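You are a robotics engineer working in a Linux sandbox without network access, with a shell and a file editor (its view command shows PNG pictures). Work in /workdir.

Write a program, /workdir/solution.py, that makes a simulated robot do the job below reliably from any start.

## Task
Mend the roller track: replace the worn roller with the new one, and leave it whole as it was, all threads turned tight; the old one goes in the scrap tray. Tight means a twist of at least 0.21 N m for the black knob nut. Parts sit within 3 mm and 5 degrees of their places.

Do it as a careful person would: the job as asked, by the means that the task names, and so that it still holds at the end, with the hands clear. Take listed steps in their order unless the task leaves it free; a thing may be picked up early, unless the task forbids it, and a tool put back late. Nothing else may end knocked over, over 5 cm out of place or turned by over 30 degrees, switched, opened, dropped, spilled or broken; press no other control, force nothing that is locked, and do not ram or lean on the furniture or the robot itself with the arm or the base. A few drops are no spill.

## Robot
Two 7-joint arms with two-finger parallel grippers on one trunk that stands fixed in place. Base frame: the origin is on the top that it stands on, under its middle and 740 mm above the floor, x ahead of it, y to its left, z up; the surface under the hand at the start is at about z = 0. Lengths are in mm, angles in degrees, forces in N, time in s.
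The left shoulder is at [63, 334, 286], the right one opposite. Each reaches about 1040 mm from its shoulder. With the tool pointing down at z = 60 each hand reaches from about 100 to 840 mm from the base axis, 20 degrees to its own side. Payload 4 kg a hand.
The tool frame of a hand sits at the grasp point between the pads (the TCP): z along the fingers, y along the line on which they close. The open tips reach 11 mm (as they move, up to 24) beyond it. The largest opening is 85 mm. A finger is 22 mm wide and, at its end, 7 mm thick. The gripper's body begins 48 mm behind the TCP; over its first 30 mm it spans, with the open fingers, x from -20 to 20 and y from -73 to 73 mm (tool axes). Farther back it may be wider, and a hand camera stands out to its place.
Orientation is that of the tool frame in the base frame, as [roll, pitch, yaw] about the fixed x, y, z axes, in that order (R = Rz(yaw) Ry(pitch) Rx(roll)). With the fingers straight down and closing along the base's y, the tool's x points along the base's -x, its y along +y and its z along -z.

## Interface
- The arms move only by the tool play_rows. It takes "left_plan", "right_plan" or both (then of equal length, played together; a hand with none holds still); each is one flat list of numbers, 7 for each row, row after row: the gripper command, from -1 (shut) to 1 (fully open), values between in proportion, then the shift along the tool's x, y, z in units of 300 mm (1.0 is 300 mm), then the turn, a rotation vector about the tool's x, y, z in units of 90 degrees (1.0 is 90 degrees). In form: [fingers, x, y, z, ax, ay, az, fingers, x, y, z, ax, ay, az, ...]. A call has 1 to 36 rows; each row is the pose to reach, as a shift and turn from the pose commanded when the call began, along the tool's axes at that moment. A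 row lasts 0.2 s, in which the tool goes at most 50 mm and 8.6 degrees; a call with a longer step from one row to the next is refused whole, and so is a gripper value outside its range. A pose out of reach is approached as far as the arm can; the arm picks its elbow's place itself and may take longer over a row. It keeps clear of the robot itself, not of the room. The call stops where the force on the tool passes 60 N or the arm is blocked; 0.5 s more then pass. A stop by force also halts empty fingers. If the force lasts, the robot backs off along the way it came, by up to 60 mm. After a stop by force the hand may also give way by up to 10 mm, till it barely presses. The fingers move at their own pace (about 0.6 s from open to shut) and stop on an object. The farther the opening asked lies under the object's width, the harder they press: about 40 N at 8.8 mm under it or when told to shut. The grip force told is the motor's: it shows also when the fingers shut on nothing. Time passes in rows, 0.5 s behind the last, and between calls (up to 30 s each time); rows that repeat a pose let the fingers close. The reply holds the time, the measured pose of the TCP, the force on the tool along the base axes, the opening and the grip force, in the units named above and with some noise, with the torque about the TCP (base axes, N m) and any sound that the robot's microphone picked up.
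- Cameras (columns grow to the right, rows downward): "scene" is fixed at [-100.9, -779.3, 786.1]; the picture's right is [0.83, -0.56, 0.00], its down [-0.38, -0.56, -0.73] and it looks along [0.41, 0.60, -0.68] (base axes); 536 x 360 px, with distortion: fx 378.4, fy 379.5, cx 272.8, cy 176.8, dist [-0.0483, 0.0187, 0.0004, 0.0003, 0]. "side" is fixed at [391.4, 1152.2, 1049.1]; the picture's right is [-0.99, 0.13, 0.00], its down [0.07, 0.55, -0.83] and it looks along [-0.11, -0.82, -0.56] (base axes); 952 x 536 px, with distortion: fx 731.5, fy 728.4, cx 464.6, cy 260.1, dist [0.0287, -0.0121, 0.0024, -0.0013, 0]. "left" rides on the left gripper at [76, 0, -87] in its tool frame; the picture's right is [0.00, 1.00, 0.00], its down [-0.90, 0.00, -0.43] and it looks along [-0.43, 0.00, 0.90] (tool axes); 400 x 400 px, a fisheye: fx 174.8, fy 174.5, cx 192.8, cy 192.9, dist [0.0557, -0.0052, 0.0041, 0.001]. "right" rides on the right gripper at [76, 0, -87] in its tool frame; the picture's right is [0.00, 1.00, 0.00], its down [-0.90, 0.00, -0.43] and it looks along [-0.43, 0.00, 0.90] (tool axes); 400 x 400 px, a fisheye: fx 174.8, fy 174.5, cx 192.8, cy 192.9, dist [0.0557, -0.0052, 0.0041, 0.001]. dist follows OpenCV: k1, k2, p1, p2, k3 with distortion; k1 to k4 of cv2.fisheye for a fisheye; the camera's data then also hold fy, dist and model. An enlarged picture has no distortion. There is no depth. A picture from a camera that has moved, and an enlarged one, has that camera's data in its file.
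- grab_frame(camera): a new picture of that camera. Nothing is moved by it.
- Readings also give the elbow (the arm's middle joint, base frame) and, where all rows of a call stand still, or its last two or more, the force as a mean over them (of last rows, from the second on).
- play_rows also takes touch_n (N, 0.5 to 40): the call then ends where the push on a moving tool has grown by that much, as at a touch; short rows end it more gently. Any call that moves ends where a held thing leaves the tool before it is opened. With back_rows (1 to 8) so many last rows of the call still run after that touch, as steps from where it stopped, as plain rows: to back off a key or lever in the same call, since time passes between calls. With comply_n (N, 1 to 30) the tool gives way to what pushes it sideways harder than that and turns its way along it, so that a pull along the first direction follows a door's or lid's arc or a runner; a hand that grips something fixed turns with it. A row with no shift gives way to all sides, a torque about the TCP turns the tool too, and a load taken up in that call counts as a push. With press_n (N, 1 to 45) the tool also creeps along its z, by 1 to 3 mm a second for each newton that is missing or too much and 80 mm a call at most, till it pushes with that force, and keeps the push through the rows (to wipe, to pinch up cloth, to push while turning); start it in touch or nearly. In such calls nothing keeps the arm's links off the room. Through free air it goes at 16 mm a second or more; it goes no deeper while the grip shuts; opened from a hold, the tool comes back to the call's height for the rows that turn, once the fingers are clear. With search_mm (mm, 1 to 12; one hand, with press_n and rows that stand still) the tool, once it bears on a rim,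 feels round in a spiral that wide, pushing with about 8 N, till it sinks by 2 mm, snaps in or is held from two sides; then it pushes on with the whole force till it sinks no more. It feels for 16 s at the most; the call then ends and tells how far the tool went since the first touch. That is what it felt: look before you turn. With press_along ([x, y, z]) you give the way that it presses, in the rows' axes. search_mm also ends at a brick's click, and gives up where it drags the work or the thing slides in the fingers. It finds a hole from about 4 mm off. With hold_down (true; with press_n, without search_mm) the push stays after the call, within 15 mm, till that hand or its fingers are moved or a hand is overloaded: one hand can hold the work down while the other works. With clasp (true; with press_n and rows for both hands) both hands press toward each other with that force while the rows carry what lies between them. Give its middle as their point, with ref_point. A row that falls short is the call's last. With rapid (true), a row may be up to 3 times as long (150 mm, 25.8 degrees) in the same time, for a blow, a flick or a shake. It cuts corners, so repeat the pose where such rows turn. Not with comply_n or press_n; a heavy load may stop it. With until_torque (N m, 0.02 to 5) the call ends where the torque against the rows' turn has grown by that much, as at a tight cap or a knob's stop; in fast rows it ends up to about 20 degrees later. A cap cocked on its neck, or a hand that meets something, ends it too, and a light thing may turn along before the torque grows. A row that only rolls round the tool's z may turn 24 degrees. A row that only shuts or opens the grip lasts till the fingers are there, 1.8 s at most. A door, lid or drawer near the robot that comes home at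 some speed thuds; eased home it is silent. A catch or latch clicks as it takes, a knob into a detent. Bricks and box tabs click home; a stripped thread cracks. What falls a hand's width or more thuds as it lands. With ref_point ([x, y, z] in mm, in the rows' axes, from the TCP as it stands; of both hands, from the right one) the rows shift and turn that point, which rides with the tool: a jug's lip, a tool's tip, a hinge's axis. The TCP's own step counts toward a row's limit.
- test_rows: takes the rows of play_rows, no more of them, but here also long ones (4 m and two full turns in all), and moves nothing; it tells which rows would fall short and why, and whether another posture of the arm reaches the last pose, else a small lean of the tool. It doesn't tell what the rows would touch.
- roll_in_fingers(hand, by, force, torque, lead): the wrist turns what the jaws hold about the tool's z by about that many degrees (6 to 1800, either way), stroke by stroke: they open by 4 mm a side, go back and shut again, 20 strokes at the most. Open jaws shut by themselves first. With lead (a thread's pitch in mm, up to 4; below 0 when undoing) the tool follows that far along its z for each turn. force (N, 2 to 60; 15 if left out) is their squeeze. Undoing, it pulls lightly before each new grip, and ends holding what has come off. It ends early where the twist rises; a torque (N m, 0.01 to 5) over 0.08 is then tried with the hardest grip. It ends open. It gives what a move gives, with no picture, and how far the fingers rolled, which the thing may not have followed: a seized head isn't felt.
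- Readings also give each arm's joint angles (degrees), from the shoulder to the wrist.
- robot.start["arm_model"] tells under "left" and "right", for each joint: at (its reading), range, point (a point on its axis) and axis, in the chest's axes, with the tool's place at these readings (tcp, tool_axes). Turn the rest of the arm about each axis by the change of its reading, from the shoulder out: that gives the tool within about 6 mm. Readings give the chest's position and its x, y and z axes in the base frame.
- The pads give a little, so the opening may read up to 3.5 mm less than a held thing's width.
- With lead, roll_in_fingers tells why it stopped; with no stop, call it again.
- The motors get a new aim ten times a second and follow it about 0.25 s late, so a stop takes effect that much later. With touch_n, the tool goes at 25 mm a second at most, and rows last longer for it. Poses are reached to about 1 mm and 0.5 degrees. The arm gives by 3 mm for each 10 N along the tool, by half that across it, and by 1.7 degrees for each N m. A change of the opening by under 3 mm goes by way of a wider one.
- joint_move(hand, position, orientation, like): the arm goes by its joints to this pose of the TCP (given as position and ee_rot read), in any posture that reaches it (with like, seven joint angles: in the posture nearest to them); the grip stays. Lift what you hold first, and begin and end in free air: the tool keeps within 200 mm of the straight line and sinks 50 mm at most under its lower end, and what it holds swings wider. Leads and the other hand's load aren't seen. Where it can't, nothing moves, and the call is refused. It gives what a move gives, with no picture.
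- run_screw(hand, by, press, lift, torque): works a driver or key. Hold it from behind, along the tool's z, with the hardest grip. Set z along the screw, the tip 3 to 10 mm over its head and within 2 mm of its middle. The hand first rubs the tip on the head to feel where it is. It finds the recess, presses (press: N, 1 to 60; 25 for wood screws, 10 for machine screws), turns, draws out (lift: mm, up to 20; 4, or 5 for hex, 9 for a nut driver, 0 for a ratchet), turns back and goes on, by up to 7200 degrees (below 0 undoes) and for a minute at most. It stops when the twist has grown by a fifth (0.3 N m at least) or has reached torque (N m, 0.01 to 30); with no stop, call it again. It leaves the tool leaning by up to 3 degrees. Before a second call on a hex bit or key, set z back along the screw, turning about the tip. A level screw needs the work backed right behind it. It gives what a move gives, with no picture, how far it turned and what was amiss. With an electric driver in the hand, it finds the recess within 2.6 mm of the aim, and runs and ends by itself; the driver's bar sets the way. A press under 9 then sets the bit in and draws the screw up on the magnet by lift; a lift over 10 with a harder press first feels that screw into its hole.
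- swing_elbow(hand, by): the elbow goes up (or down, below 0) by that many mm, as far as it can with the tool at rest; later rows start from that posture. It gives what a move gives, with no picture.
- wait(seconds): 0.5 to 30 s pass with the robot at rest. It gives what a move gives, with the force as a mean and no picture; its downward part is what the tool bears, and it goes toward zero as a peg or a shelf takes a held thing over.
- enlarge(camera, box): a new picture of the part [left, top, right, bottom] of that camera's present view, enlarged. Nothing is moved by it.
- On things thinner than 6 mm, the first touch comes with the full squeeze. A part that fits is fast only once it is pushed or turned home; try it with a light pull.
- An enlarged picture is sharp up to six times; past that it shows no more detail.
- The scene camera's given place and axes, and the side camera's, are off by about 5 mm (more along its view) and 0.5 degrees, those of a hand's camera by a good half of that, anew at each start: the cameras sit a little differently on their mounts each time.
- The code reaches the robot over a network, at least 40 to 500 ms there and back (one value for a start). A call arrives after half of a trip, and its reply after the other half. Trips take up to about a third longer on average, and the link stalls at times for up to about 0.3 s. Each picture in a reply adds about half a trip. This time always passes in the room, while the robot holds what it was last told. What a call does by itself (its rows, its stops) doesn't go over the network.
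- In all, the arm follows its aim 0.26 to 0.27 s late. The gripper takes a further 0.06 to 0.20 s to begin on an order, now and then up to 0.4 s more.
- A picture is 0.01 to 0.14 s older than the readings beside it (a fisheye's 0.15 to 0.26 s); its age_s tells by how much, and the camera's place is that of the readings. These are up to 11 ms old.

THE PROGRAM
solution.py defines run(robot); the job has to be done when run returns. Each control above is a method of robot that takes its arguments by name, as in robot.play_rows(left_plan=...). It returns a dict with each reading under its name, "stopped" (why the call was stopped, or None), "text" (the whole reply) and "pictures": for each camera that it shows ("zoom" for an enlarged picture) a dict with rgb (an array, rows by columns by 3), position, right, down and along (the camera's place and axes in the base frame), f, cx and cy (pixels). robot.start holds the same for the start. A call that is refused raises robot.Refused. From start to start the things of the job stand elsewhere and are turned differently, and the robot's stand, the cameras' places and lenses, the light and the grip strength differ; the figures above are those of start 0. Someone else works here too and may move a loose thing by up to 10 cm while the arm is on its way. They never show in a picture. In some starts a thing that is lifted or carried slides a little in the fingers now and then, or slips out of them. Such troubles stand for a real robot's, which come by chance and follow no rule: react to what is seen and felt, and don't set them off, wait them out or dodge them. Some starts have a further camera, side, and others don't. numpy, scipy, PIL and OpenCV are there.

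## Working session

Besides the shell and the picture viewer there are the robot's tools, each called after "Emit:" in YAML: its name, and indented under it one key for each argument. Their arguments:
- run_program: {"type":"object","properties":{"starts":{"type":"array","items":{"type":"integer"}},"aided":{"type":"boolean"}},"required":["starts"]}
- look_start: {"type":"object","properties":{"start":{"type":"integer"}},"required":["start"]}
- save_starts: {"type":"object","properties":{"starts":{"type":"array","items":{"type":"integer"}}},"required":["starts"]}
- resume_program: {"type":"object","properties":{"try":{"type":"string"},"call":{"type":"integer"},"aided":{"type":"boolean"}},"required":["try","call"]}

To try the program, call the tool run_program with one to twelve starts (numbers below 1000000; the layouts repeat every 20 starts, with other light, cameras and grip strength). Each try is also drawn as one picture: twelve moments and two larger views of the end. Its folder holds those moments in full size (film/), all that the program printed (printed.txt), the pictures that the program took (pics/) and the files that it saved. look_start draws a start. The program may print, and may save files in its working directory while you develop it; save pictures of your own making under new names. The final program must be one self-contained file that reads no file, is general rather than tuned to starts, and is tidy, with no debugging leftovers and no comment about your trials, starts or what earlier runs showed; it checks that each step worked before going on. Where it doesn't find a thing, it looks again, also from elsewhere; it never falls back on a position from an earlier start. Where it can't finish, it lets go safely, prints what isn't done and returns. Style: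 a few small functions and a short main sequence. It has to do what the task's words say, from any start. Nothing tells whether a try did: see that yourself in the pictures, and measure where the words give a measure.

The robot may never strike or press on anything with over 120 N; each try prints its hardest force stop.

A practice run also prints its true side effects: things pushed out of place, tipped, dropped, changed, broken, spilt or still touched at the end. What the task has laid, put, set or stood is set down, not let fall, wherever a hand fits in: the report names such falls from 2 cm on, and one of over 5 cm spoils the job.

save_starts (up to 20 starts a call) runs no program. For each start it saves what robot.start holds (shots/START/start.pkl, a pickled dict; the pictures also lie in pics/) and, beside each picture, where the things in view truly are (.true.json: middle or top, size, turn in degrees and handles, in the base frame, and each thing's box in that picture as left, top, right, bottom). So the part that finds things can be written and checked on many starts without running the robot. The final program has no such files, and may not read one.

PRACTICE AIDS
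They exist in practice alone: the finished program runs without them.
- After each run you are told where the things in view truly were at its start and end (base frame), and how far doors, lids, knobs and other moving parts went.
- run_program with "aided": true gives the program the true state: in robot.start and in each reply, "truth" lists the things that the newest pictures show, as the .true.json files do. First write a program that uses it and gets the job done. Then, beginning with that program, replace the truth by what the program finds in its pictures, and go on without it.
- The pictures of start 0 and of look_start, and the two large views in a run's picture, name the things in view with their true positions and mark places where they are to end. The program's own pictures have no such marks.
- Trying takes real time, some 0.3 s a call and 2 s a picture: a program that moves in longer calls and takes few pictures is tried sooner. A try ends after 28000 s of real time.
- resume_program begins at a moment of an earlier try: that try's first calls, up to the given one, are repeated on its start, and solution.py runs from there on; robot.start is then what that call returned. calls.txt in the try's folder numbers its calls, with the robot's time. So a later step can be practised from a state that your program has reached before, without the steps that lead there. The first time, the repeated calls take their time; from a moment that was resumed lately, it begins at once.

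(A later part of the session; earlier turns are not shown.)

Emit:
run_program:
  starts: [712,713,714,715,716,717,718,719,720,727,731,733]
  aided: true

```text
start 712: the program ran to its end; ended at 1179 s after 386 calls; force stops 0; side effects: none; picture: runs/042_start712/film.png
truly, at the start (base frame, mm): roller middle [290.0, -135.0, 36.0], turned -90.0 degrees; roller middle [290.0, -185.0, 36.0], turned -90.0 degrees; roller middle [290.0, -235.0, 36.0], turned -90.0 degrees; roller middle [290.0, -285.0, 36.0], turned -90.0 degrees; roller middle [423.0, -45.0, 28.0], turned -94.0 degrees; roller middle [290.0, -385.0, 36.0], turned -90.0 degrees; guide rail middle [222.0, -260.0, 54.0], turned -90.0 degrees; guide rail middle [358.0, -260.0, 54.0], turned -90.0 degrees; black knob nut middle [222.0, -260.0, 70.0], turned -90.0 degrees; black knob nut middle [358.0, -260.0, 70.0], turned -90.0 degrees; worn roller middle [290.0, -335.0, 36.0], turned -90.0 degrees; scrap tray top [300.0, -560.0, 4.0], turned -90.0 degrees; roller rest middle [423.0, -45.0, 17.0], turned -94.0 degrees; leaflet middle [550.0, -377.0, 133.0], turned -92.0 degrees; scrap tray middle [300.0, -560.0, 18.0], turned -90.0 degrees; signal lamp middle [370.0, 270.0, 45.0], turned -90.0 degrees
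truly, at the end (base frame, mm): roller middle [290.0, -135.0, 36.0], turned -90.0 degrees; roller middle [290.0, -185.0, 36.0], turned -90.0 degrees; roller middle [290.0, -235.0, 36.0], turned -90.0 degrees; roller middle [290.0, -285.0, 36.0], turned -90.0 degrees; roller middle [290.0, -335.0, 36.0], turned -90.0 degrees; roller middle [290.0, -385.0, 36.0], turned -90.0 degrees; guide rail middle [222.0, -259.0, 54.0], turned -90.0 degrees; guide rail middle [357.0, -260.0, 54.0], turned -90.0 degrees; black knob nut middle [222.0, -260.0, 69.0], turned -13.0 degrees; black knob nut middle [358.0, -260.0, 69.0], turned -78.0 degrees; worn roller middle [302.0, -562.0, 18.0], turned -90.0 degrees; scrap tray top [300.0, -560.0, 4.0], turned -90.0 degrees; leaflet middle [550.0, -377.0, 133.0], turned -92.0 degrees; roller rest middle [423.0, -46.0, 17.0], turned -94.0 degrees; scrap tray middle [300.0, -560.0, 18.0], turned -90.0 degrees
 684.5 Trouble: the near rail is not in the fingers. 
END 1179.1 searches 3

start 713: the program ran to its end; ended at 1113 s after 358 calls; force stops 0; side effects: none; picture: runs/042_start713/film.png
truly, at the start (base frame, mm): roller middle [240.0, -285.0, 36.0], turned -90.0 degrees; roller middle [240.0, -335.0, 36.0], turned -90.0 degrees; roller middle [240.0, -385.0, 36.0], turned -90.0 degrees; roller middle [240.0, -435.0, 36.0], turned -90.0 degrees; roller middle [112.0, -135.0, 28.0], turned -59.0 degrees; roller middle [240.0, -535.0, 36.0], turned -90.0 degrees; guide rail middle [172.0, -410.0, 54.0], turned -90.0 degrees; guide rail middle [308.0, -410.0, 54.0], turned -90.0 degrees; black knob nut middle [172.0, -410.0, 70.0], turned -90.0 degrees; black knob nut middle [308.0, -410.0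, 70.0], turned -90.0 degrees; worn roller middle [240.0, -485.0, 36.0], turned -90.0 degrees; scrap tray top [250.0, -710.0, 4.0], turned -90.0 degrees; leaflet middle [492.0, -503.0, 133.0], turned -81.0 degrees; signal lamp middle [320.0, 120.0, 45.0], turned -90.0 degrees; contact head middle [320.0, 170.0, 29.0], turned -90.0 degrees; contact rack middle [320.0, 195.0, 17.0], turned -90.0 degrees
truly, at the end (base frame, mm): roller middle [240.0, -285.0, 36.0], turned -90.0 degrees; roller middle [240.0, -335.0, 36.0], turned -90.0 degrees; roller middle [240.0, -385.0, 36.0], turned -90.0 degrees; roller middle [240.0, -435.0, 36.0], turned -90.0 degrees; roller middle [240.0, -485.0, 36.0], turned -90.0 degrees; roller middle [240.0, -535.0, 36.0], turned -90.0 degrees; guide rail middle [171.0, -410.0, 54.0], turned -90.0 degrees; guide rail middle [308.0, -410.0, 54.0], turned -90.0 degrees; black knob nut middle [172.0, -410.0, 69.0], turned 172.0 degrees; black knob nut middle [308.0, -410.0, 69.0], turned -65.0 degrees; worn roller middle [248.0, -709.0, 18.0], turned -90.0 degrees; scrap tray top [250.0, -710.0, 4.0], turned -90.0 degrees; leaflet middle [492.0, -503.0, 133.0], turned -81.0 degrees; roller rest middle [112.0, -136.0, 17.0], turned -59.0 degrees; scrap tray middle [250.0, -710.0, 18.0], turned -90.0 degrees; yellow cell nest middle [225.0, 742.0, 6.0], turned -90.0 degrees
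 
END 1112.5 searches 2

start 714: the program ran to its end; ended at 1085 s after 363 calls; force stops 0; side effects: none; picture: runs/042_start714/film.png
truly, at the start (base frame, mm): roller middle [240.0, -185.0, 36.0], turned -90.0 degrees; roller middle [240.0, -235.0, 36.0], turned -90.0 degrees; roller middle [240.0, -285.0, 36.0], turned -90.0 degrees; roller middle [240.0, -335.0, 36.0], turned -90.0 degrees; roller middle [338.0, -43.0, 28.0], turned -97.0 degrees; roller middle [240.0, -435.0, 36.0], turned -90.0 degrees; guide rail middle [172.0, -310.0, 54.0], turned -90.0 degrees; guide rail middle [308.0, -310.0, 54.0], turned -90.0 degrees; black knob nut middle [172.0, -310.0, 70.0], turned -90.0 degrees; black knob nut middle [308.0, -310.0, 70.0], turned -90.0 degrees; worn roller middle [240.0, -385.0, 36.0], turned -90.0 degrees; scrap tray top [250.0, -610.0, 4.0], turned -90.0 degrees; scrap tray middle [250.0, -610.0, 18.0], turned -90.0 degrees; leaflet middle [498.0, -330.0, 133.0], turned -91.0 degrees; roller rest middle [338.0, -43.0, 17.0], turned -97.0 degrees; signal lamp middle [320.0, 220.0, 45.0], turned -90.0 degrees
truly, at the end (base frame, mm): roller middle [240.0, -185.0, 36.0], turned -90.0 degrees; roller middle [240.0, -235.0, 36.0], turned -90.0 degrees; roller middle [240.0, -285.0, 36.0], turned -90.0 degrees; roller middle [240.0, -335.0, 36.0], turned -90.0 degrees; roller middle [240.0, -385.0, 36.0], turned -90.0 degrees; roller middle [240.0, -435.0, 36.0], turned -90.0 degrees; guide rail middle [172.0, -310.0, 54.0], turned -90.0 degrees; guide rail middle [308.0, -309.0, 54.0], turned -90.0 degrees; black knob nut middle [172.0, -310.0, 69.0], turned -169.0 degrees; black knob nut middle [308.0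, -310.0, 69.0], turned -80.0 degrees; worn roller middle [254.0, -609.0, 18.0], turned -90.0 degrees; scrap tray top [250.0, -610.0, 4.0], turned -90.0 degrees; leaflet middle [498.0, -330.0, 133.0], turned -91.0 degrees; roller rest middle [338.0, -43.0, 17.0], turned -97.0 degrees; scrap tray middle [250.0, -610.0, 18.0], turned -90.0 degrees; yellow cell nest middle [225.0, 842.0, 6.0], turned -90.0 degrees
 
END 1085.2 searches 2

start 715: the program ran to its end; ended at 1091 s after 493 calls; force stops 0; side effects: none; picture: runs/042_start715/film.png
truly, at the start (base frame, mm): roller middle [290.0, 115.0, 36.0], turned -90.0 degrees; roller middle [290.0, 65.0, 36.0], turned -90.0 degrees; roller middle [290.0, 15.0, 36.0], turned -90.0 degrees; roller middle [290.0, -35.0, 36.0], turned -90.0 degrees; roller middle [290.0, 248.0, 28.0], turned -119.0 degrees; roller middle [290.0, -135.0, 36.0], turned -90.0 degrees; guide rail middle [222.0, -10.0, 54.0], turned -90.0 degrees; guide rail middle [358.0, -10.0, 54.0], turned -90.0 degrees; black knob nut middle [222.0, -10.0, 70.0], turned -90.0 degrees; black knob nut middle [358.0, -10.0, 70.0], turned -90.0 degrees; worn roller middle [290.0, -85.0, 36.0], turned -90.0 degrees; scrap tray top [300.0, -310.0, 4.0], turned -90.0 degrees; leaflet middle [541.0, 88.0, 133.0], turned -97.0 degrees; scrap tray middle [300.0, -310.0, 18.0], turned -90.0 degrees; roller rest middle [291.0, 248.0, 17.0], turned -119.0 degrees
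truly, at the end (base frame, mm): roller middle [290.0, 115.0, 36.0], turned -90.0 degrees; roller middle [290.0, 65.0, 36.0], turned -90.0 degrees; roller middle [290.0, 15.0, 36.0], turned -90.0 degrees; roller middle [290.0, -35.0, 36.0], turned -90.0 degrees; roller middle [290.0, -85.0, 36.0], turned -90.0 degrees; roller middle [290.0, -135.0, 36.0], turned -90.0 degrees; guide rail middle [136.0, -68.0, 8.0], turned -90.0 degrees; guide rail middle [172.0, 270.0, 8.0], turned -90.0 degrees; black knob nut middle [136.0, 112.0, 8.0], turned -31.0 degrees; black knob nut middle [363.0, -464.0, 8.0], turned 29.0 degrees; worn roller middle [302.0, -313.0, 18.0], turned -90.0 degrees; scrap tray top [300.0, -310.0, 4.0], turned -90.0 degrees; roller rest middle [291.0, 248.0, 17.0], turned -119.0 degrees; thumb nut middle [225.0, 595.0, 8.0], turned -90.0 degrees; spacer sleeve middle [290.0, 600.0, 15.0], turned -90.0 degrees; contact head middle [370.0, 620.0, 29.0], turned -90.0 degrees
 521.0 Trouble: the far rail is not in the fingers.
 555.5 Trouble: there is no way to move the far rail.
 624.4 Trouble: there is no way to move the far rail.
 689.8 Trouble: there is no way to move the far rail.
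 757.9 Trouble: there is no way to move the far rail.
 825.1 Trouble: there is no way to move the far rail.
 892.4 Trouble: there is no way to move the far rail.
 958.3 Trouble: there is no way to move the far rail.
1022.9 Trouble: there is no way to move the far rail.
1088.7 Trouble: there is no way to move the far rail.
1091.0 Stopped, as a step went wrong again and again. Not done: put in the far rail, put in the near rail, screw on the far knob, screw on the near knob. 
END 1091.0 searches 0

start 716: the program ran to its end; ended at 954 s after 338 calls; force stops 0; side effects: none; picture: runs/042_start716/film.png
truly, at the start (base frame, mm): roller middle [240.0, 65.0, 36.0], turned -90.0 degrees; roller middle [240.0, 15.0, 36.0], turned -90.0 degrees; roller middle [240.0, -35.0, 36.0], turned -90.0 degrees; roller middle [240.0, -85.0, 36.0], turned -90.0 degrees; roller middle [132.0, 214.0, 28.0], turned -89.0 degrees; roller middle [240.0, -185.0, 36.0], turned -90.0 degrees; guide rail middle [172.0, -60.0, 54.0], turned -90.0 degrees; guide rail middle [308.0, -60.0, 54.0], turned -90.0 degrees; black knob nut middle [172.0, -60.0, 70.0], turned -90.0 degrees; black knob nut middle [308.0, -60.0, 70.0], turned -90.0 degrees; worn roller middle [240.0, -135.0, 36.0], turned -90.0 degrees; scrap tray top [250.0, -360.0, 4.0], turned -90.0 degrees; leaflet middle [518.0, -63.0, 133.0], turned -85.0 degrees; scrap tray middle [250.0, -360.0, 18.0], turned -90.0 degrees; roller rest middle [132.0, 214.0, 17.0], turned -89.0 degrees
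truly, at the end (base frame, mm): roller middle [240.0, 65.0, 36.0], turned -90.0 degrees; roller middle [240.0, 15.0, 36.0], turned -90.0 degrees; roller middle [240.0, -35.0, 36.0], turned -90.0 degrees; roller middle [240.0, -85.0, 36.0], turned -90.0 degrees; roller middle [239.0, -135.0, 36.0], turned -89.0 degrees; roller middle [240.0, -185.0, 36.0], turned -90.0 degrees; guide rail middle [171.0, -60.0, 54.0], turned -90.0 degrees; guide rail middle [308.0, -61.0, 54.0], turned -90.0 degrees; black knob nut middle [172.0, -60.0, 69.0], turned -133.0 degrees; black knob nut middle [308.0, -60.0, 69.0], turned -145.0 degrees; worn roller middle [252.0, -363.0, 18.0], turned -91.0 degrees; scrap tray top [250.0, -360.0, 4.0], turned -90.0 degrees; roller rest middle [132.0, 213.0, 17.0], turned -88.0 degrees; leaflet middle [518.0, -63.0, 133.0], turned -85.0 degrees; scrap tray middle [250.0, -360.0, 18.0], turned -90.0 degrees; contact head middle [320.0, 570.0, 29.0], turned -90.0 degrees
 511.5 Trouble: the far rail is not in the fingers. 
END  953.6 searches 2

start 717: the program ran to its end; ended at 1110 s after 364 calls; force stops 0; side effects: none; picture: runs/042_start717/film.png
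truly, at the start (base frame, mm): roller middle [240.0, -285.0, 36.0], turned -90.0 degrees; roller middle [240.0, -335.0, 36.0], turned -90.0 degrees; roller middle [240.0, -385.0, 36.0], turned -90.0 degrees; roller middle [240.0, -435.0, 36.0], turned -90.0 degrees; roller middle [202.0, -97.0, 28.0], turned -74.0 degrees; roller middle [240.0, -535.0, 36.0], turned -90.0 degrees; guide rail middle [172.0, -410.0, 54.0], turned -90.0 degrees; guide rail middle [308.0, -410.0, 54.0], turned -90.0 degrees; black knob nut middle [172.0, -410.0, 70.0], turned -90.0 degrees; black knob nut middle [308.0, -410.0, 70.0], turned -90.0 degrees; worn roller middle [240.0, -485.0, 36.0], turned -90.0 degrees; scrap tray top [250.0, -710.0, 4.0], turned -90.0 degrees; leaflet middle [519.0, -296.0, 133.0], turned -81.0 degrees; signal lamp middle [320.0, 120.0, 45.0], turned -90.0 degrees; contact head middle [320.0, 170.0, 29.0], turned -90.0 degrees; scrap tray middle [250.0, -710.0, 18.0], turned -90.0 degrees
truly, at the end (base frame, mm): roller middle [240.0, -285.0, 36.0], turned -90.0 degrees; roller middle [240.0, -335.0, 36.0], turned -90.0 degrees; roller middle [240.0, -385.0, 36.0], turned -90.0 degrees; roller middle [240.0, -435.0, 36.0], turned -90.0 degrees; roller middle [240.0, -486.0, 36.0], turned -90.0 degrees; roller middle [240.0, -535.0, 36.0], turned -90.0 degrees; guide rail middle [173.0, -410.0, 54.0], turned -90.0 degrees; guide rail middle [308.0, -411.0, 54.0], turned -90.0 degrees; black knob nut middle [172.0, -410.0, 69.0], turned 170.0 degrees; black knob nut middle [308.0, -410.0, 69.0], turned -88.0 degrees; worn roller middle [250.0, -711.0, 18.0], turned -90.0 degrees; scrap tray top [250.0, -710.0, 4.0], turned -90.0 degrees; scrap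 tray middle [250.0, -710.0, 18.0], turned -90.0 degrees; leaflet middle [519.0, -296.0, 133.0], turned -81.0 degrees; roller rest middle [201.0, -96.0, 17.0], turned -74.0 degrees; yellow cell nest middle [225.0, 742.0, 6.0], turned -90.0 degrees
 
END 1109.5 searches 2

start 718: the program ran to its end; ended at 972 s after 334 calls; force stops 0; side effects: none; picture: runs/042_start718/film.png
truly, at the start (base frame, mm): roller middle [290.0, 115.0, 36.0], turned -90.0 degrees; roller middle [290.0, 65.0, 36.0], turned -90.0 degrees; roller middle [290.0, 15.0, 36.0], turned -90.0 degrees; roller middle [290.0, -35.0, 36.0], turned -90.0 degrees; roller middle [251.0, 301.0, 28.0], turned -58.0 degrees; roller middle [290.0, -135.0, 36.0], turned -90.0 degrees; guide rail middle [222.0, -10.0, 54.0], turned -90.0 degrees; guide rail middle [358.0, -10.0, 54.0], turned -90.0 degrees; black knob nut middle [222.0, -10.0, 70.0], turned -90.0 degrees; black knob nut middle [358.0, -10.0, 70.0], turned -90.0 degrees; worn roller middle [290.0, -85.0, 36.0], turned -90.0 degrees; scrap tray top [146.0, -83.0, 4.0], turned -179.0 degrees; leaflet middle [575.0, 25.0, 133.0], turned -80.0 degrees; roller rest middle [250.0, 301.0, 17.0], turned -58.0 degrees; scrap tray middle [146.0, -83.0, 18.0], turned -179.0 degrees; signal lamp middle [370.0, 520.0, 45.0], turned -90.0 degrees
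truly, at the end (base frame, mm): roller middle [290.0, 115.0, 36.0], turned -90.0 degrees; roller middle [290.0, 65.0, 36.0], turned -90.0 degrees; roller middle [290.0, 15.0, 36.0], turned -90.0 degrees; roller middle [290.0, -35.0, 36.0], turned -90.0 degrees; roller middle [290.0, -85.0, 36.0], turned -90.0 degrees; roller middle [290.0, -135.0, 36.0], turned -90.0 degrees; guide rail middle [223.0, -10.0, 54.0], turned -90.0 degrees; guide rail middle [358.0, -10.0, 54.0], turned -90.0 degrees; black knob nut middle [222.0, -10.0, 69.0], turned -70.0 degrees; black knob nut middle [358.0, -10.0, 69.0], turned -166.0 degrees; worn roller middle [143.0, -83.0, 18.0], turned 2.0 degrees; scrap tray top [146.0, -83.0, 4.0], turned -179.0 degrees; scrap tray middle [146.0, -83.0, 18.0], turned -179.0 degrees; leaflet middle [575.0, 25.0, 133.0], turned -80.0 degrees; roller rest middle [251.0, 300.0, 17.0], turned -58.0 degrees; thumb nut middle [225.0, 595.0, 8.0], turned -90.0 degrees
 573.9 Trouble: the near rail is not in the fingers. 
END  972.2 searches 3

start 719: the program ran to its end; ended at 1155 s after 355 calls; force stops 0; side effects: none; picture: runs/042_start719/film.png
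truly, at the start (base frame, mm): roller middle [290.0, -285.0, 36.0], turned -90.0 degrees; roller middle [290.0, -335.0, 36.0], turned -90.0 degrees; roller middle [290.0, -385.0, 36.0], turned -90.0 degrees; roller middle [290.0, -435.0, 36.0], turned -90.0 degrees; roller middle [402.0, -180.0, 28.0], turned -89.0 degrees; roller middle [290.0, -535.0, 36.0], turned -90.0 degrees; guide rail middle [222.0, -410.0, 54.0], turned -90.0 degrees; guide rail middle [358.0, -410.0, 54.0], turned -90.0 degrees; black knob nut middle [222.0, -410.0, 70.0], turned -90.0 degrees; black knob nut middle [358.0, -410.0, 70.0], turned -90.0 degrees; worn roller middle [290.0, -485.0, 36.0], turned -90.0 degrees; scrap tray top [300.0, -710.0, 4.0], turned -90.0 degrees; leaflet middle [534.0, -493.0, 133.0], turned -92.0 degrees; scrap tray middle [300.0, -710.0, 18.0], turned -90.0 degrees; roller rest middle [402.0, -179.0, 17.0], turned -89.0 degrees; signal lamp middle [370.0, 120.0, 45.0], turned -90.0 degrees
truly, at the end (base frame, mm): roller middle [290.0, -285.0, 36.0], turned -90.0 degrees; roller middle [290.0, -335.0, 36.0], turned -90.0 degrees; roller middle [290.0, -385.0, 36.0], turned -90.0 degrees; roller middle [290.0, -435.0, 36.0], turned -90.0 degrees; roller middle [290.0, -485.0, 36.0], turned -90.0 degrees; roller middle [290.0, -535.0, 36.0], turned -90.0 degrees; guide rail middle [222.0, -410.0, 54.0], turned -90.0 degrees; guide rail middle [358.0, -410.0, 54.0], turned -90.0 degrees; black knob nut middle [222.0, -410.0, 69.0], turned -53.0 degrees; black knob nut middle [358.0, -410.0, 69.0], turned -103.0 degrees; worn roller middle [303.0, -709.0, 18.0], turned -90.0 degrees; scrap tray top [300.0, -710.0, 4.0], turned -90.0 degrees; leaflet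 middle [534.0, -493.0, 133.0], turned -92.0 degrees; roller rest middle [402.0, -179.0, 17.0], turned -89.0 degrees; scrap tray middle [300.0, -710.0, 18.0], turned -90.0 degrees; yellow cell nest middle [275.0, 742.0, 6.0], turned -90.0 degrees
 
END 1155.0 searches 1

start 720: the program ran to its end; ended at 1136 s after 389 calls; force stops 0; side effects: none; picture: runs/042_start720/film.png
truly, at the start (base frame, mm): roller middle [290.0, -85.0, 36.0], turned -90.0 degrees; roller middle [290.0, -135.0, 36.0], turned -90.0 degrees; roller middle [290.0, -185.0, 36.0], turned -90.0 degrees; roller middle [290.0, -235.0, 36.0], turned -90.0 degrees; roller middle [256.0, 106.0, 28.0], turned -89.0 degrees; roller middle [290.0, -335.0, 36.0], turned -90.0 degrees; guide rail middle [222.0, -210.0, 54.0], turned -90.0 degrees; guide rail middle [358.0, -210.0, 54.0], turned -90.0 degrees; black knob nut middle [222.0, -210.0, 70.0], turned -90.0 degrees; black knob nut middle [358.0, -210.0, 70.0], turned -90.0 degrees; worn roller middle [290.0, -285.0, 36.0], turned -90.0 degrees; scrap tray top [300.0, -510.0, 4.0], turned -90.0 degrees; scrap tray middle [300.0, -510.0, 18.0], turned -90.0 degrees; leaflet middle [537.0, -214.0, 133.0], turned -99.0 degrees; roller rest middle [256.0, 107.0, 17.0], turned -89.0 degrees
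truly, at the end (base frame, mm): roller middle [290.0, -85.0, 36.0], turned -90.0 degrees; roller middle [290.0, -135.0, 36.0], turned -90.0 degrees; roller middle [290.0, -185.0, 36.0], turned -90.0 degrees; roller middle [290.0, -235.0, 36.0], turned -90.0 degrees; roller middle [290.0, -285.0, 36.0], turned -90.0 degrees; roller middle [290.0, -335.0, 36.0], turned -90.0 degrees; guide rail middle [222.0, -211.0, 54.0], turned -90.0 degrees; guide rail middle [358.0, -210.0, 54.0], turned -90.0 degrees; black knob nut middle [222.0, -210.0, 69.0], turned -90.0 degrees; black knob nut middle [358.0, -210.0, 69.0], turned -133.0 degrees; worn roller middle [301.0, -508.0, 18.0], turned -90.0 degrees; scrap tray top [300.0, -510.0, 4.0], turned -90.0 degrees; leaflet middle [537.0, -214.0, 133.0], turned -99.0 degrees; scrap tray middle [300.0, -510.0, 18.0], turned -90.0 degrees; roller rest middle [256.0, 106.0, 17.0], turned -89.0 degrees
 461.2 Trouble: the far rail did not come up.
 910.0 Trouble: the near knob is not in the fingers. 
END 1136.3 searches 0

start 727: the program ran to its end; ended at 1069 s after 356 calls; force stops 0; side effects: none; picture: runs/042_start727/film.png
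truly, at the start (base frame, mm): roller middle [240.0, -85.0, 36.0], turned -90.0 degrees; roller middle [240.0, -135.0, 36.0], turned -90.0 degrees; roller middle [240.0, -185.0, 36.0], turned -90.0 degrees; roller middle [240.0, -235.0, 36.0], turned -90.0 degrees; roller middle [159.0, 27.0, 28.0], turned -77.0 degrees; roller middle [240.0, -335.0, 36.0], turned -90.0 degrees; guide rail middle [172.0, -210.0, 54.0], turned -90.0 degrees; guide rail middle [308.0, -210.0, 54.0], turned -90.0 degrees; black knob nut middle [172.0, -210.0, 70.0], turned -90.0 degrees; black knob nut middle [308.0, -210.0, 70.0], turned -90.0 degrees; worn roller middle [240.0, -285.0, 36.0], turned -90.0 degrees; scrap tray top [250.0, -510.0, 4.0], turned -90.0 degrees; leaflet middle [476.0, -104.0, 133.0], turned -80.0 degrees; scrap tray middle [250.0, -510.0, 18.0], turned -90.0 degrees
truly, at the end (base frame, mm): roller middle [240.0, -85.0, 36.0], turned -90.0 degrees; roller middle [240.0, -135.0, 36.0], turned -90.0 degrees; roller middle [240.0, -185.0, 36.0], turned -90.0 degrees; roller middle [240.0, -235.0, 36.0], turned -90.0 degrees; roller middle [240.0, -285.0, 36.0], turned -90.0 degrees; roller middle [240.0, -335.0, 36.0], turned -90.0 degrees; guide rail middle [171.0, -210.0, 54.0], turned -90.0 degrees; guide rail middle [308.0, -210.0, 54.0], turned -90.0 degrees; black knob nut middle [172.0, -210.0, 69.0], turned 86.0 degrees; black knob nut middle [308.0, -210.0, 69.0], turned -100.0 degrees; worn roller middle [252.0, -512.0, 18.0], turned -89.0 degrees; scrap tray top [250.0, -510.0, 4.0], turned -90.0 degrees; roller rest middle [159.0, 27.0, 17.0], turned -77.0 degrees; leaflet middle [476.0, -104.0, 133.0], turned -80.0 degrees; scrap tray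 middle [250.0, -510.0, 18.0], turned -90.0 degrees
 
END 1069.0 searches 1

start 731: the program ran to its end; ended at 1143 s after 377 calls; force stops 0; side effects: none; picture: runs/042_start731/film.png
truly, at the start (base frame, mm): roller middle [290.0, -135.0, 36.0], turned -90.0 degrees; roller middle [290.0, -185.0, 36.0], turned -90.0 degrees; roller middle [290.0, -235.0, 36.0], turned -90.0 degrees; roller middle [290.0, -285.0, 36.0], turned -90.0 degrees; roller middle [242.0, 32.0, 28.0], turned -68.0 degrees; roller middle [290.0, -385.0, 36.0], turned -90.0 degrees; guide rail middle [222.0, -260.0, 54.0], turned -90.0 degrees; guide rail middle [358.0, -260.0, 54.0], turned -90.0 degrees; black knob nut middle [222.0, -260.0, 70.0], turned -90.0 degrees; black knob nut middle [358.0, -260.0, 70.0], turned -90.0 degrees; worn roller middle [290.0, -335.0, 36.0], turned -90.0 degrees; scrap tray top [300.0, -560.0, 4.0], turned -90.0 degrees; scrap tray middle [300.0, -560.0, 18.0], turned -90.0 degrees; leaflet middle [555.0, -164.0, 133.0], turned -80.0 degrees; roller rest middle [242.0, 32.0, 17.0], turned -68.0 degrees; signal lamp middle [370.0, 270.0, 45.0], turned -90.0 degrees
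truly, at the end (base frame, mm): roller middle [290.0, -135.0, 36.0], turned -90.0 degrees; roller middle [290.0, -185.0, 36.0], turned -90.0 degrees; roller middle [290.0, -235.0, 36.0], turned -90.0 degrees; roller middle [290.0, -285.0, 36.0], turned -90.0 degrees; roller middle [290.0, -335.0, 36.0], turned -90.0 degrees; roller middle [290.0, -385.0, 36.0], turned -90.0 degrees; guide rail middle [222.0, -259.0, 54.0], turned -90.0 degrees; guide rail middle [358.0, -260.0, 54.0], turned -90.0 degrees; black knob nut middle [222.0, -260.0, 69.0], turned -121.0 degrees; black knob nut middle [358.0, -260.0, 69.0], turned -129.0 degrees; worn roller middle [303.0, -562.0, 18.0], turned -90.0 degrees; scrap tray top [300.0, -560.0, 4.0], turned -90.0 degrees; leaflet middle [555.0, -164.0, 133.0], turned -80.0 degrees; roller rest middle [242.0, 32.0, 17.0], turned -68.0 degrees; scrap tray middle [300.0, -560.0, 18.0], turned -90.0 degrees
 627.1 Trouble: the far rail did not come up. 
END 1143.3 searches 2

start 733: the program ran to its end; ended at 1056 s after 355 calls; force stops 0; side effects: none; picture: runs/042_start733/film.png
truly, at the start (base frame, mm): roller middle [240.0, -285.0, 36.0], turned -90.0 degrees; roller middle [240.0, -335.0, 36.0], turned -90.0 degrees; roller middle [240.0, -385.0, 36.0], turned -90.0 degrees; roller middle [240.0, -435.0, 36.0], turned -90.0 degrees; roller middle [112.0, -135.0, 28.0], turned -59.0 degrees; roller middle [240.0, -535.0, 36.0], turned -90.0 degrees; guide rail middle [172.0, -410.0, 54.0], turned -90.0 degrees; guide rail middle [308.0, -410.0, 54.0], turned -90.0 degrees; black knob nut middle [172.0, -410.0, 70.0], turned -90.0 degrees; black knob nut middle [308.0, -410.0, 70.0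], turned -90.0 degrees; worn roller middle [240.0, -485.0, 36.0], turned -90.0 degrees; scrap tray top [250.0, -710.0, 4.0], turned -90.0 degrees; leaflet middle [492.0, -503.0, 133.0], turned -81.0 degrees; scrap tray middle [250.0, -710.0, 18.0], turned -90.0 degrees; signal lamp middle [320.0, 120.0, 45.0], turned -90.0 degrees; contact head middle [320.0, 170.0, 29.0], turned -90.0 degrees
truly, at the end (base frame, mm): roller middle [240.0, -285.0, 36.0], turned -90.0 degrees; roller middle [240.0, -335.0, 36.0], turned -90.0 degrees; roller middle [240.0, -385.0, 36.0], turned -90.0 degrees; roller middle [240.0, -435.0, 36.0], turned -90.0 degrees; roller middle [240.0, -486.0, 36.0], turned -90.0 degrees; roller middle [240.0, -535.0, 36.0], turned -90.0 degrees; guide rail middle [172.0, -409.0, 54.0], turned -90.0 degrees; guide rail middle [308.0, -411.0, 54.0], turned -90.0 degrees; black knob nut middle [172.0, -410.0, 69.0], turned 167.0 degrees; black knob nut middle [308.0, -410.0, 69.0], turned -84.0 degrees; worn roller middle [250.0, -711.0, 18.0], turned -90.0 degrees; scrap tray top [250.0, -710.0, 4.0], turned -90.0 degrees; leaflet middle [492.0, -503.0, 133.0], turned -81.0 degrees; roller rest middle [112.0, -135.0, 17.0], turned -59.0 degrees; scrap tray middle [250.0, -710.0, 18.0], turned -90.0 degrees; yellow cell nest middle [225.0, 742.0, 6.0], turned -90.0 degrees
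 
END 1056.2 searches 0
```

```bash
cd /workdir/dev; cat lg.sh; ./lg.sh 42 715 0 560 | cut -c1-250 | tail -90
```

```text
#!/bin/bash
# lg.sh run start t0 t1 [width]
grep -v ' twist \|take_posture.*True\|until_torque' /workdir/runs/$(printf %03d $1)_start$2/log.txt | awk -v a=$3 -v b=$4 '$1+0>=a && $1+0<=b' | sed 's/the force on the tool changed by as much as was asked; the commanded pose is now the measured.*/TOUCH/; s/black knob nut/knob/; s/guide rail/rail/; s/  */ /g' | cut -c1-${5:-220}
 450.9 locate scrap tray 6 fits -> [ 299.8 -311.6 17.5 0.4 0.9 0. ] ('TRUE', [300.0, -310.0, 18.0], -90.0, 0)
 450.9 > survey {'wide': False}
 462.4 fit v031 roller guess [288.7 247.5 28. 151. 0. 0. ] -> [288.6 247.9 28. 151.1 0. 0. ] sup 0.95 ('TRUE', [290.0, 248.0, 28.0], -119.0, 90) 
 462.4 locate roller 1 fits -> [288.6 247.9 28. 151.1 0. 0. ] ('TRUE', [290.0, 248.0, 28.0], -119.0, 90)
 462.4 > put_in new roller 
 469.4 choose new roller pick [288.6 247.9 43.5 -28.9 0. -0. ] place [289.7 -85.5 51.5 0.2 0. -0. ] target [289.7 -85.5 36. 0.2 0. 0. ]
 472.4 fit v032 roller guess [288.6 247.9 28. 151.1 0. 0. ] -> [289.6 247.4 28. 151. 0. 0. ] sup 0.86 ('TRUE', [290.0, 248.0, 28.0], -119.0, 90) 
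 472.4 locate roller 1 fits -> [289.6 247.4 28. 151. 0. 0. ] ('TRUE', [290.0, 248.0, 28.0], -119.0, 90)
 477.6 f 15 ['touch_n'] [291.7 248.2 43.2 -29.2 0. -0. ] lag [-2.1 -0.8 0.3] F [0.1, 0.8, -0.8] Tz -0.01 gap 38.4 0.0 J [ 70 57 3 64 -3 59 -95] 
 478.9 fit v033 roller guess [289.6 247.4 28. -29. 0. 0. ] -> [291. 247.2 28. -28.8 1.1 0. ] sup 0.33 ('TRUE', [291.0, 248.0, 28.0], -119.0, 90) 
 483.2 f 15 ['touch_n'] [290. 247.6 115.8 -29.2 -0.1 -0. ] lag [-0.4 -0.2 -0.3] F [0.3, -0.3, -1.4] Tz 0.01 gap 27.5 34.6 J [ 70 52 4 61 -3 68 -96] 
 483.2 route 14 top 116
 486.9 fit v034 roller guess [291.8 -84.6 100.5 0.1 0.1 0. ] -> [290.9 -84.6 99.9 0.2 0.3 0. ] sup 0.85 ('TRUE', [291.0, -84.0, 101.0], -90.0, 90) 
 494.0 f 24 ['touch_n'] [290.7 -84.6 51.2 0.1 0.1 -0. ] lag [-1. -0.9 -4.7] F [-0.1, 0.6, 0.3] Tz 0.0 gap 27.5 34.7 J [ 44 30 -3 126 4 24 -50] stopped in row 24 (right hand): the force on the tool changed by as much as w
 494.0 lower True
 496.6 deliver sunk 0.3
 496.6 fit v035 roller guess [289.7 -85.5 36. 0.2 0. 0. ] -> [287.7 -84.8 36. 0.2 0. 0. ] sup 0.86 ('TRUE', [290.0, -85.0, 36.0], -90.0, 90) 
 496.6 > survey {'wide': False}
 509.2 fit v038 rail guess [184. 184. 8. -89.8 0. 0. ] -> [181.5 184.2 8. -89.9 0. 0. ] sup 0.76 ('TRUE', [183.0, 185.0, 8.0], -90.0, 0) 
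 509.2 locate rail 1 fits -> [181.5 184.2 8. -89.9 0. 0. ] ('TRUE', [183.0, 185.0, 8.0], -90.0, 0)
 509.2 > put_in far rail 
 512.0 choose far rail pick [181.5 184.2 27.5 90.1 0. -0. ] place [357.5 -10.3 73.5 90.2 0. -0. ] target [357.5 -10.3 54. -89.8 0. 0. ]
 515.0 fit v039 rail guess [181.5 184.2 8. -89.9 0. 0. ] -> [182.8 184.2 8. -90. 0. 0. ] sup 1.00 ('TRUE', [183.0, 185.0, 8.0], -90.0, 0) 
 515.0 locate rail 1 fits -> [182.8 184.2 8. -90. 0. 0. ] ('TRUE', [183.0, 185.0, 8.0], -90.0, 0)
 521.0 f 19 ['touch_n'] [183.3 184.9 39.4 90.1 0. -0.1] lag [ -0.5 -0.7 -11.9] F [-0.2, -0.5, 1.2] Tz 0.0 gap 28.5 0.1 J [ 87 48 17 89 -18 46 28] stopped in row 18 (right hand): the force on the tool changed by as much a
 521.0 !! Trouble: the far rail is not in the fingers.
 521.0 > recover 
 523.8 > survey {'wide': False}
 534.4 fit v042 rail guess [182.8 184.2 8. -90. 0. 0. ] -> [153.6 169.1 8. -98.2 0. 0. ] sup 0.22 ('TRUE', [172.0, 270.0, 8.0], -90.0, 0) 
 534.4 locate rail 8 fits -> [169.2 269.7 8. -90. 0. 0. ] ('TRUE', [172.0, 270.0, 8.0], -90.0, 0)
 534.4 > put_in far rail 
 unreachable [169.2 269.7 27.5 90. 0. -0. ] [357.5 -10.3 73.5 90.2 0. -0. ] 26 right hand would fall short: row 5, 6, 7, 8, 9, 10, 11, 12 (row 5: the arm would meet the other arm; short by 29.0 mm and 0.0 degrees; anothe
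 unreachable [169.2 273.2 29.5 90. 15. -0. ] [357.5 -6.8 75.6 90.2 15. -0. ] 27 right hand would fall short: row 5, 6, 7, 8, 9, 10, 11, 12, 13 (row 5: the arm would meet the other arm; short by 10.0 mm and 0.0 degrees; a
 unreachable [169.1 369.7 27.5 90. 0. -0. ] [357.2 89.7 73.5 90.2 0. -0. ] 26 right hand would fall short: row 2, 3, 4, 5, 6, 7, 8, 9, 10, 11, 12, 13, 14, 15, 16, 17, 18 (row 2: the arm would meet the other arm; short by
 unreachable [169.2 269.7 27.5 90. 0. -0. ] [357.5 -10.3 73.5 90.2 0. -0. ] 28 right hand would fall short: row 5, 6, 7, 8, 9, 10, 11, 12, 13 (row 5: the arm would meet the other arm; short by 29.0 mm and 0.0 degrees; an
 unreachable [169.2 273.2 29.5 90. 15. -0. ] [357.5 -6.8 75.6 90.2 15. -0. ] 29 right hand would fall short: row 5, 6, 7, 8, 9, 10, 11, 12, 13, 14 (row 5: the arm would meet the other arm; short by 10.0 mm and 0.0 degree
 unreachable [169.1 369.7 27.5 90. 0. -0. ] [357.2 89.7 73.5 90.2 0. -0. ] 27 right hand would fall short: row 2, 3, 4, 5, 6, 7, 8, 9, 10, 11, 12, 13, 14, 15, 16, 17 (row 2: the arm would meet the other arm; short by 11.
 555.5 !! Trouble: there is no way to move the far rail.
 555.5 > recover 
 557.9 > survey {'wide': True}
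 unreachable [169.6 369.1 27.5 90.1 0. -0. ] [357.2 89.7 73.5 90.2 0. -0. ] 26 right hand would fall short: row 2, 3, 4, 5, 6, 7, 8, 9, 10, 11, 12, 13, 14, 15, 16, 17, 18 (row 2: the arm would meet the other arm; short b
 unreachable [169.7 269.1 27.5 90.1 0. -0. ] [357.5 -10.3 73.5 90.2 0. -0. ] 26 right hand would fall short: row 5, 6, 7, 8, 9, 10, 11, 12 (row 5: the arm would meet the other arm; short by 26.0 mm and 0.0 degrees; anoth
 unreachable [169.7 272.6 29.5 90.1 15. -0. ] [357.5 -6.8 75.6 90.2 15. -0. ] 27 right hand would fall short: row 5, 6, 7, 8, 9, 10, 11, 12, 13 (row 5: the arm would meet the other arm; short by 9.0 mm and 0.0 degrees; a
 unreachable [169.6 369.1 27.5 90.1 0. -0. ] [357.2 89.7 73.5 90.2 0. -0. ] 27 right hand would fall short: row 2, 3, 4, 5, 6, 7, 8, 9, 10, 11, 12, 13, 14, 15, 16, 17 (row 2: the arm would meet the other arm; short by 10
 unreachable [169.7 269.1 27.5 90.1 0. -0. ] [357.5 -10.3 73.5 90.2 0. -0. ] 28 right hand would fall short: row 5, 6, 7, 8, 9, 10, 11, 12 (row 5: the arm would meet the other arm; short by 26.0 mm and 0.0 degrees; anoth
 unreachable [169.7 272.6 29.5 90.1 15. -0. ] [357.5 -6.8 75.6 90.2 15. -0. ] 29 right hand would fall short: row 5, 6, 7, 8, 9, 10, 11, 12, 13, 14 (row 5: the arm would meet the other arm; short by 9.0 mm and 0.0 degree
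 unreachable [169.8 369.3 27.5 90. 0. -0. ] [357.2 89.7 73.5 90.2 0. -0. ] 26 right hand would fall short: row 2, 3, 4, 5, 6, 7, 8, 9, 10, 11, 12, 13, 14, 15, 16, 17, 18 (row 2: the arm would meet the other arm; short by
 unreachable [169.9 269.3 27.5 90. 0. -0. ] [357.5 -10.3 73.5 90.2 0. -0. ] 26 right hand would fall short: row 5, 6, 7, 8, 9, 10, 11, 12 (row 5: the arm would meet the other arm; short by 27.0 mm and 0.0 degrees; anothe
 unreachable [169.9 272.8 29.5 90. 15. -0. ] [357.5 -6.8 75.6 90.2 15. -0. ] 27 right hand would fall short: row 5, 6, 7, 8, 9, 10, 11, 12, 13 (row 5: the arm would meet the other arm; short by 9.0 mm and 0.0 degrees; an
 unreachable [169.8 369.3 27.5 90. 0. -0. ] [357.2 89.7 73.5 90.2 0. -0. ] 27 right hand would fall short: row 2, 3, 4, 5, 6, 7, 8, 9, 10, 11, 12, 13, 14, 15, 16, 17 (row 2: the arm would meet the other arm; short by 10.
 unreachable [169.9 269.3 27.5 90. 0. -0. ] [357.5 -10.3 73.5 90.2 0. -0. ] 28 right hand would fall short: row 5, 6, 7, 8, 9, 10, 11, 12 (row 5: the arm would meet the other arm; short by 27.0 mm and 0.0 degrees; anothe
 unreachable [169.9 272.8 29.5 90. 15. -0. ] [357.5 -6.8 75.6 90.2 15. -0. ] 29 right hand would fall short: row 5, 6, 7, 8, 9, 10, 11, 12, 13, 14 (row 5: the arm would meet the other arm; short by 9.0 mm and 0.0 degrees
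 unreachable [170. 319.2 27.5 90. 0. -0. ] [357.4 39.7 73.5 90.2 0. -0. ] 25 right hand would fall short: row 3, 4, 5, 6, 7, 8, 9, 10, 11, 12, 13, 14 (row 3: the arm would meet the other arm; short by 37.0 mm and 0.0 deg
 unreachable [170. 269.2 27.5 90. 0. -0. ] [357.5 -10.3 73.5 90.2 0. -0. ] 26 right hand would fall short: row 5, 6, 7, 8, 9, 10, 11, 12 (row 5: the arm would meet the other arm; short by 26.0 mm and 0.0 degrees; another
 unreachable [170. 369.2 27.5 90. 0. -0. ] [357.2 89.7 73.5 90.2 0. -0. ] 26 right hand would fall short: row 2, 3, 4, 5, 6, 7, 8, 9, 10, 11, 12, 13, 14, 15, 16, 17, 18 (row 2: the arm would meet the other arm; short by 
 unreachable [170. 272.7 29.5 90. 15. -0. ] [357.5 -6.8 75.6 90.2 15. -0. ] 27 right hand would fall short: row 5, 6, 7, 8, 9, 10, 11, 12, 13 (row 5: the arm would meet the other arm; short by 9.0 mm and 0.0 degrees; ano
 unreachable [170. 319.2 27.5 90. 0. -0. ] [357.4 39.7 73.5 90.2 0. -0. ] 27 right hand would fall short: row 3, 4, 5, 6, 7, 8, 9, 10, 11, 12, 13, 14 (row 3: the arm would meet the other arm; short by 37.0 mm and 0.0 deg
 unreachable [170. 269.2 27.5 90. 0. -0. ] [357.5 -10.3 73.5 90.2 0. -0. ] 28 right hand would fall short: row 5, 6, 7, 8, 9, 10, 11, 12 (row 5: the arm would meet the other arm; short by 26.0 mm and 0.0 degrees; another
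 unreachable [170. 369.2 27.5 90. 0. -0. ] [357.2 89.7 73.5 90.2 0. -0. ] 27 right hand would fall short: row 2, 3, 4, 5, 6, 7, 8, 9, 10, 11, 12, 13, 14, 15, 16, 17 (row 2: the arm would meet the other arm; short by 10.0
 unreachable [170. 272.7 29.5 90. 15. -0. ] [357.5 -6.8 75.6 90.2 15. -0. ] 29 right hand would fall short: row 5, 6, 7, 8, 9, 10, 11, 12, 13, 14 (row 5: the arm would meet the other arm; short by 9.0 mm and 0.0 degrees;
 unreachable [170. 369.3 27.5 90. 0. -0. ] [357.2 89.7 73.5 90.2 0. -0. ] 26 right hand would fall short: row 2, 3, 4, 5, 6, 7, 8, 9, 10, 11, 12, 13, 14, 15, 16, 17, 18 (row 2: the arm would meet the other arm; short by 
 unreachable [170. 269.3 27.5 90. 0. -0. ] [357.5 -10.3 73.5 90.2 0. -0. ] 26 right hand would fall short: row 5, 6, 7, 8, 9, 10, 11, 12 (row 5: the arm would meet the other arm; short by 27.0 mm and 0.0 degrees; another
 unreachable [170. 272.8 29.5 90. 15. -0. ] [357.5 -6.8 75.6 90.2 15. -0. ] 27 right hand would fall short: row 5, 6, 7, 8, 9, 10, 11, 12, 13 (row 5: the arm would meet the other arm; short by 9.0 mm and 0.0 degrees; ano
 unreachable [170. 369.3 27.5 90. 0. -0. ] [357.2 89.7 73.5 90.2 0. -0. ] 27 right hand would fall short: row 2, 3, 4, 5, 6, 7, 8, 9, 10, 11, 12, 13, 14, 15, 16, 17 (row 2: the arm would meet the other arm; short by 10.0
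 unreachable [170. 269.3 27.5 90. 0. -0. ] [357.5 -10.3 73.5 90.2 0. -0. ] 28 right hand would fall short: row 5, 6, 7, 8, 9, 10, 11, 12 (row 5: the arm would meet the other arm; short by 27.0 mm and 0.0 degrees; another
 unreachable [170. 272.8 29.5 90. 15. -0. ] [357.5 -6.8 75.6 90.2 15. -0. ] 29 right hand would fall short: row 5, 6, 7, 8, 9, 10, 11, 12, 13, 14 (row 5: the arm would meet the other arm; short by 9.0 mm and 0.0 degrees;
 unreachable [169.8 269.2 27.5 90. 0. -0. ] [357.5 -10.3 73.5 90.2 0. -0. ] 26 right hand would fall short: row 5, 6, 7, 8, 9, 10, 11, 12 (row 5: the arm would meet the other arm; short by 26.0 mm and 0.0 degrees; anothe
 unreachable [169.7 369.2 27.5 90. 0. -0. ] [357.2 89.7 73.5 90.2 0. -0. ] 26 right hand would fall short: row 2, 3, 4, 5, 6, 7, 8, 9, 10, 11, 12, 13, 14, 15, 16, 17, 18 (row 2: the arm would meet the other arm; short by
 unreachable [169.8 272.7 29.5 90. 15. -0. ] [357.5 -6.8 75.6 90.2 15. -0. ] 27 right hand would fall short: row 5, 6, 7, 8, 9, 10, 11, 12, 13 (row 5: the arm would meet the other arm; short by 9.0 mm and 0.0 degrees; an
 unreachable [169.8 269.2 27.5 90. 0. -0. ] [357.5 -10.3 73.5 90.2 0. -0. ] 28 right hand would fall short: row 5, 6, 7, 8, 9, 10, 11, 12 (row 5: the arm would meet the other arm; short by 26.0 mm and 0.0 degrees; anothe
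 unreachable [169.7 369.2 27.5 90. 0. -0. ] [357.2 89.7 73.5 90.2 0. -0. ] 27 right hand would fall short: row 2, 3, 4, 5, 6, 7, 8, 9, 10, 11, 12, 13, 14, 15, 16, 17 (row 2: the arm would meet the other arm; short by 10.
 unreachable [169.8 272.7 29.5 90. 15. -0. ] [357.5 -6.8 75.6 90.2 15. -0. ] 29 right hand would fall short: row 5, 6, 7, 8, 9, 10, 11, 12, 13, 14 (row 5: the arm would meet the other arm; short by 9.0 mm and 0.0 degrees
 unreachable [169.9 269.2 27.5 90. 0. -0. ] [357.5 -10.3 73.5 90.2 0. -0. ] 26 right hand would fall short: row 5, 6, 7, 8, 9, 10, 11, 12 (row 5: the arm would meet the other arm; short by 26.0 mm and 0.0 degrees; anothe
 unreachable [169.8 369.2 27.5 90. 0. -0. ] [357.2 89.7 73.5 90.2 0. -0. ] 26 right hand would fall short: row 2, 3, 4, 5, 6, 7, 8, 9, 10, 11, 12, 13, 14, 15, 16, 17, 18 (row 2: the arm would meet the other arm; short by
 unreachable [169.9 272.7 29.5 90. 15. -0. ] [357.5 -6.8 75.6 90.2 15. -0. ] 27 right hand would fall short: row 5, 6, 7, 8, 9, 10, 11, 12, 13 (row 5: the arm would meet the other arm; short by 9.0 mm and 0.0 degrees; an
 unreachable [169.9 269.2 27.5 90. 0. -0. ] [357.5 -10.3 73.5 90.2 0. -0. ] 28 right hand would fall short: row 5, 6, 7, 8, 9, 10, 11, 12 (row 5: the arm would meet the other arm; short by 26.0 mm and 0.0 degrees; anothe
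 unreachable [169.8 369.2 27.5 90. 0. -0. ] [357.2 89.7 73.5 90.2 0. -0. ] 27 right hand would fall short: row 2, 3, 4, 5, 6, 7, 8, 9, 10, 11, 12, 13, 14, 15, 16, 17 (row 2: the arm would meet the other arm; short by 10.
 unreachable [169.9 272.7 29.5 90. 15. -0. ] [357.5 -6.8 75.6 90.2 15. -0. ] 29 right hand would fall short: row 5, 6, 7, 8, 9, 10, 11, 12, 13, 14 (row 5: the arm would meet the other arm; short by 9.0 mm and 0.0 degrees
 unreachable [169.8 269.3 27.5 90. 0. -0. ] [357.5 -10.3 73.5 90.2 0. -0. ] 26 right hand would fall short: row 5, 6, 7, 8, 9, 10, 11, 12 (row 5: the arm would meet the other arm; short by 27.0 mm and 0.0 degrees; anothe
 unreachable [169.7 369.3 27.5 90. 0. -0. ] [357.2 89.7 73.5 90.2 0. -0. ] 26 right hand would fall short: row 2, 3, 4, 5, 6, 7, 8, 9, 10, 11, 12, 13, 14, 15, 16, 17, 18 (row 2: the arm would meet the other arm; short by
 unreachable [169.8 272.8 29.5 90. 15. -0. ] [357.5 -6.8 75.6 90.2 15. -0. ] 27 right hand would fall short: row 5, 6, 7, 8, 9, 10, 11, 12, 13 (row 5: the arm would meet the other arm; short by 9.0 mm and 0.0 degrees; an
 unreachable [169.8 269.3 27.5 90. 0. -0. ] [357.5 -10.3 73.5 90.2 0. -0. ] 28 right hand would fall short: row 5, 6, 7, 8, 9, 10, 11, 12 (row 5: the arm would meet the other arm; short by 27.0 mm and 0.0 degrees; anothe
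 unreachable [169.7 369.3 27.5 90. 0. -0. ] [357.2 89.7 73.5 90.2 0. -0. ] 27 right hand would fall short: row 2, 3, 4, 5, 6, 7, 8, 9, 10, 11, 12, 13, 14, 15, 16, 17 (row 2: the arm would meet the other arm; short by 10.
 unreachable [169.8 272.8 29.5 90. 15. -0. ] [357.5 -6.8 75.6 90.2 15. -0. ] 29 right hand would fall short: row 5, 6, 7, 8, 9, 10, 11, 12, 13, 14 (row 5: the arm would meet the other arm; short by 9.0 mm and 0.0 degrees
 unreachable [169.6 369.5 27.5 90. 0. -0. ] [357.2 89.7 73.5 90.2 0. -0. ] 26 right hand would fall short: row 2, 3, 4, 5, 6, 7, 8, 9, 10, 11, 12, 13, 14, 15, 16, 17, 18 (row 2: the arm would meet the other arm; short by
 unreachable [169.7 269.5 27.5 90. 0. -0. ] [357.5 -10.3 73.5 90.2 0. -0. ] 26 right hand would fall short: row 5, 6, 7, 8, 9, 10, 11, 12 (row 5: the arm would meet the other arm; short by 28.0 mm and 0.0 degrees; anothe
 unreachable [169.7 273. 29.5 90. 15. -0. ] [357.5 -6.8 75.6 90.2 15. -0. ] 27 right hand would fall short: row 5, 6, 7, 8, 9, 10, 11, 12, 13 (row 5: the arm would meet the other arm; short by 9.0 mm and 0.0 degrees; ano
 unreachable [169.6 369.5 27.5 90. 0. -0. ] [357.2 89.7 73.5 90.2 0. -0. ] 27 right hand would fall short: row 2, 3, 4, 5, 6, 7, 8, 9, 10, 11, 12, 13, 14, 15, 16, 17 (row 2: the arm would meet the other arm; short by 10.
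 unreachable [169.7 269.5 27.5 90. 0. -0. ] [357.5 -10.3 73.5 90.2 0. -0. ] 28 right hand would fall short: row 5, 6, 7, 8, 9, 10, 11, 12, 13 (row 5: the arm would meet the other arm; short by 28.0 mm and 0.0 degrees; an
 unreachable [169.7 273. 29.5 90. 15. -0. ] [357.5 -6.8 75.6 90.2 15. -0. ] 29 right hand would fall short: row 5, 6, 7, 8, 9, 10, 11, 12, 13, 14 (row 5: the arm would meet the other arm; short by 9.0 mm and 0.0 degrees;
```

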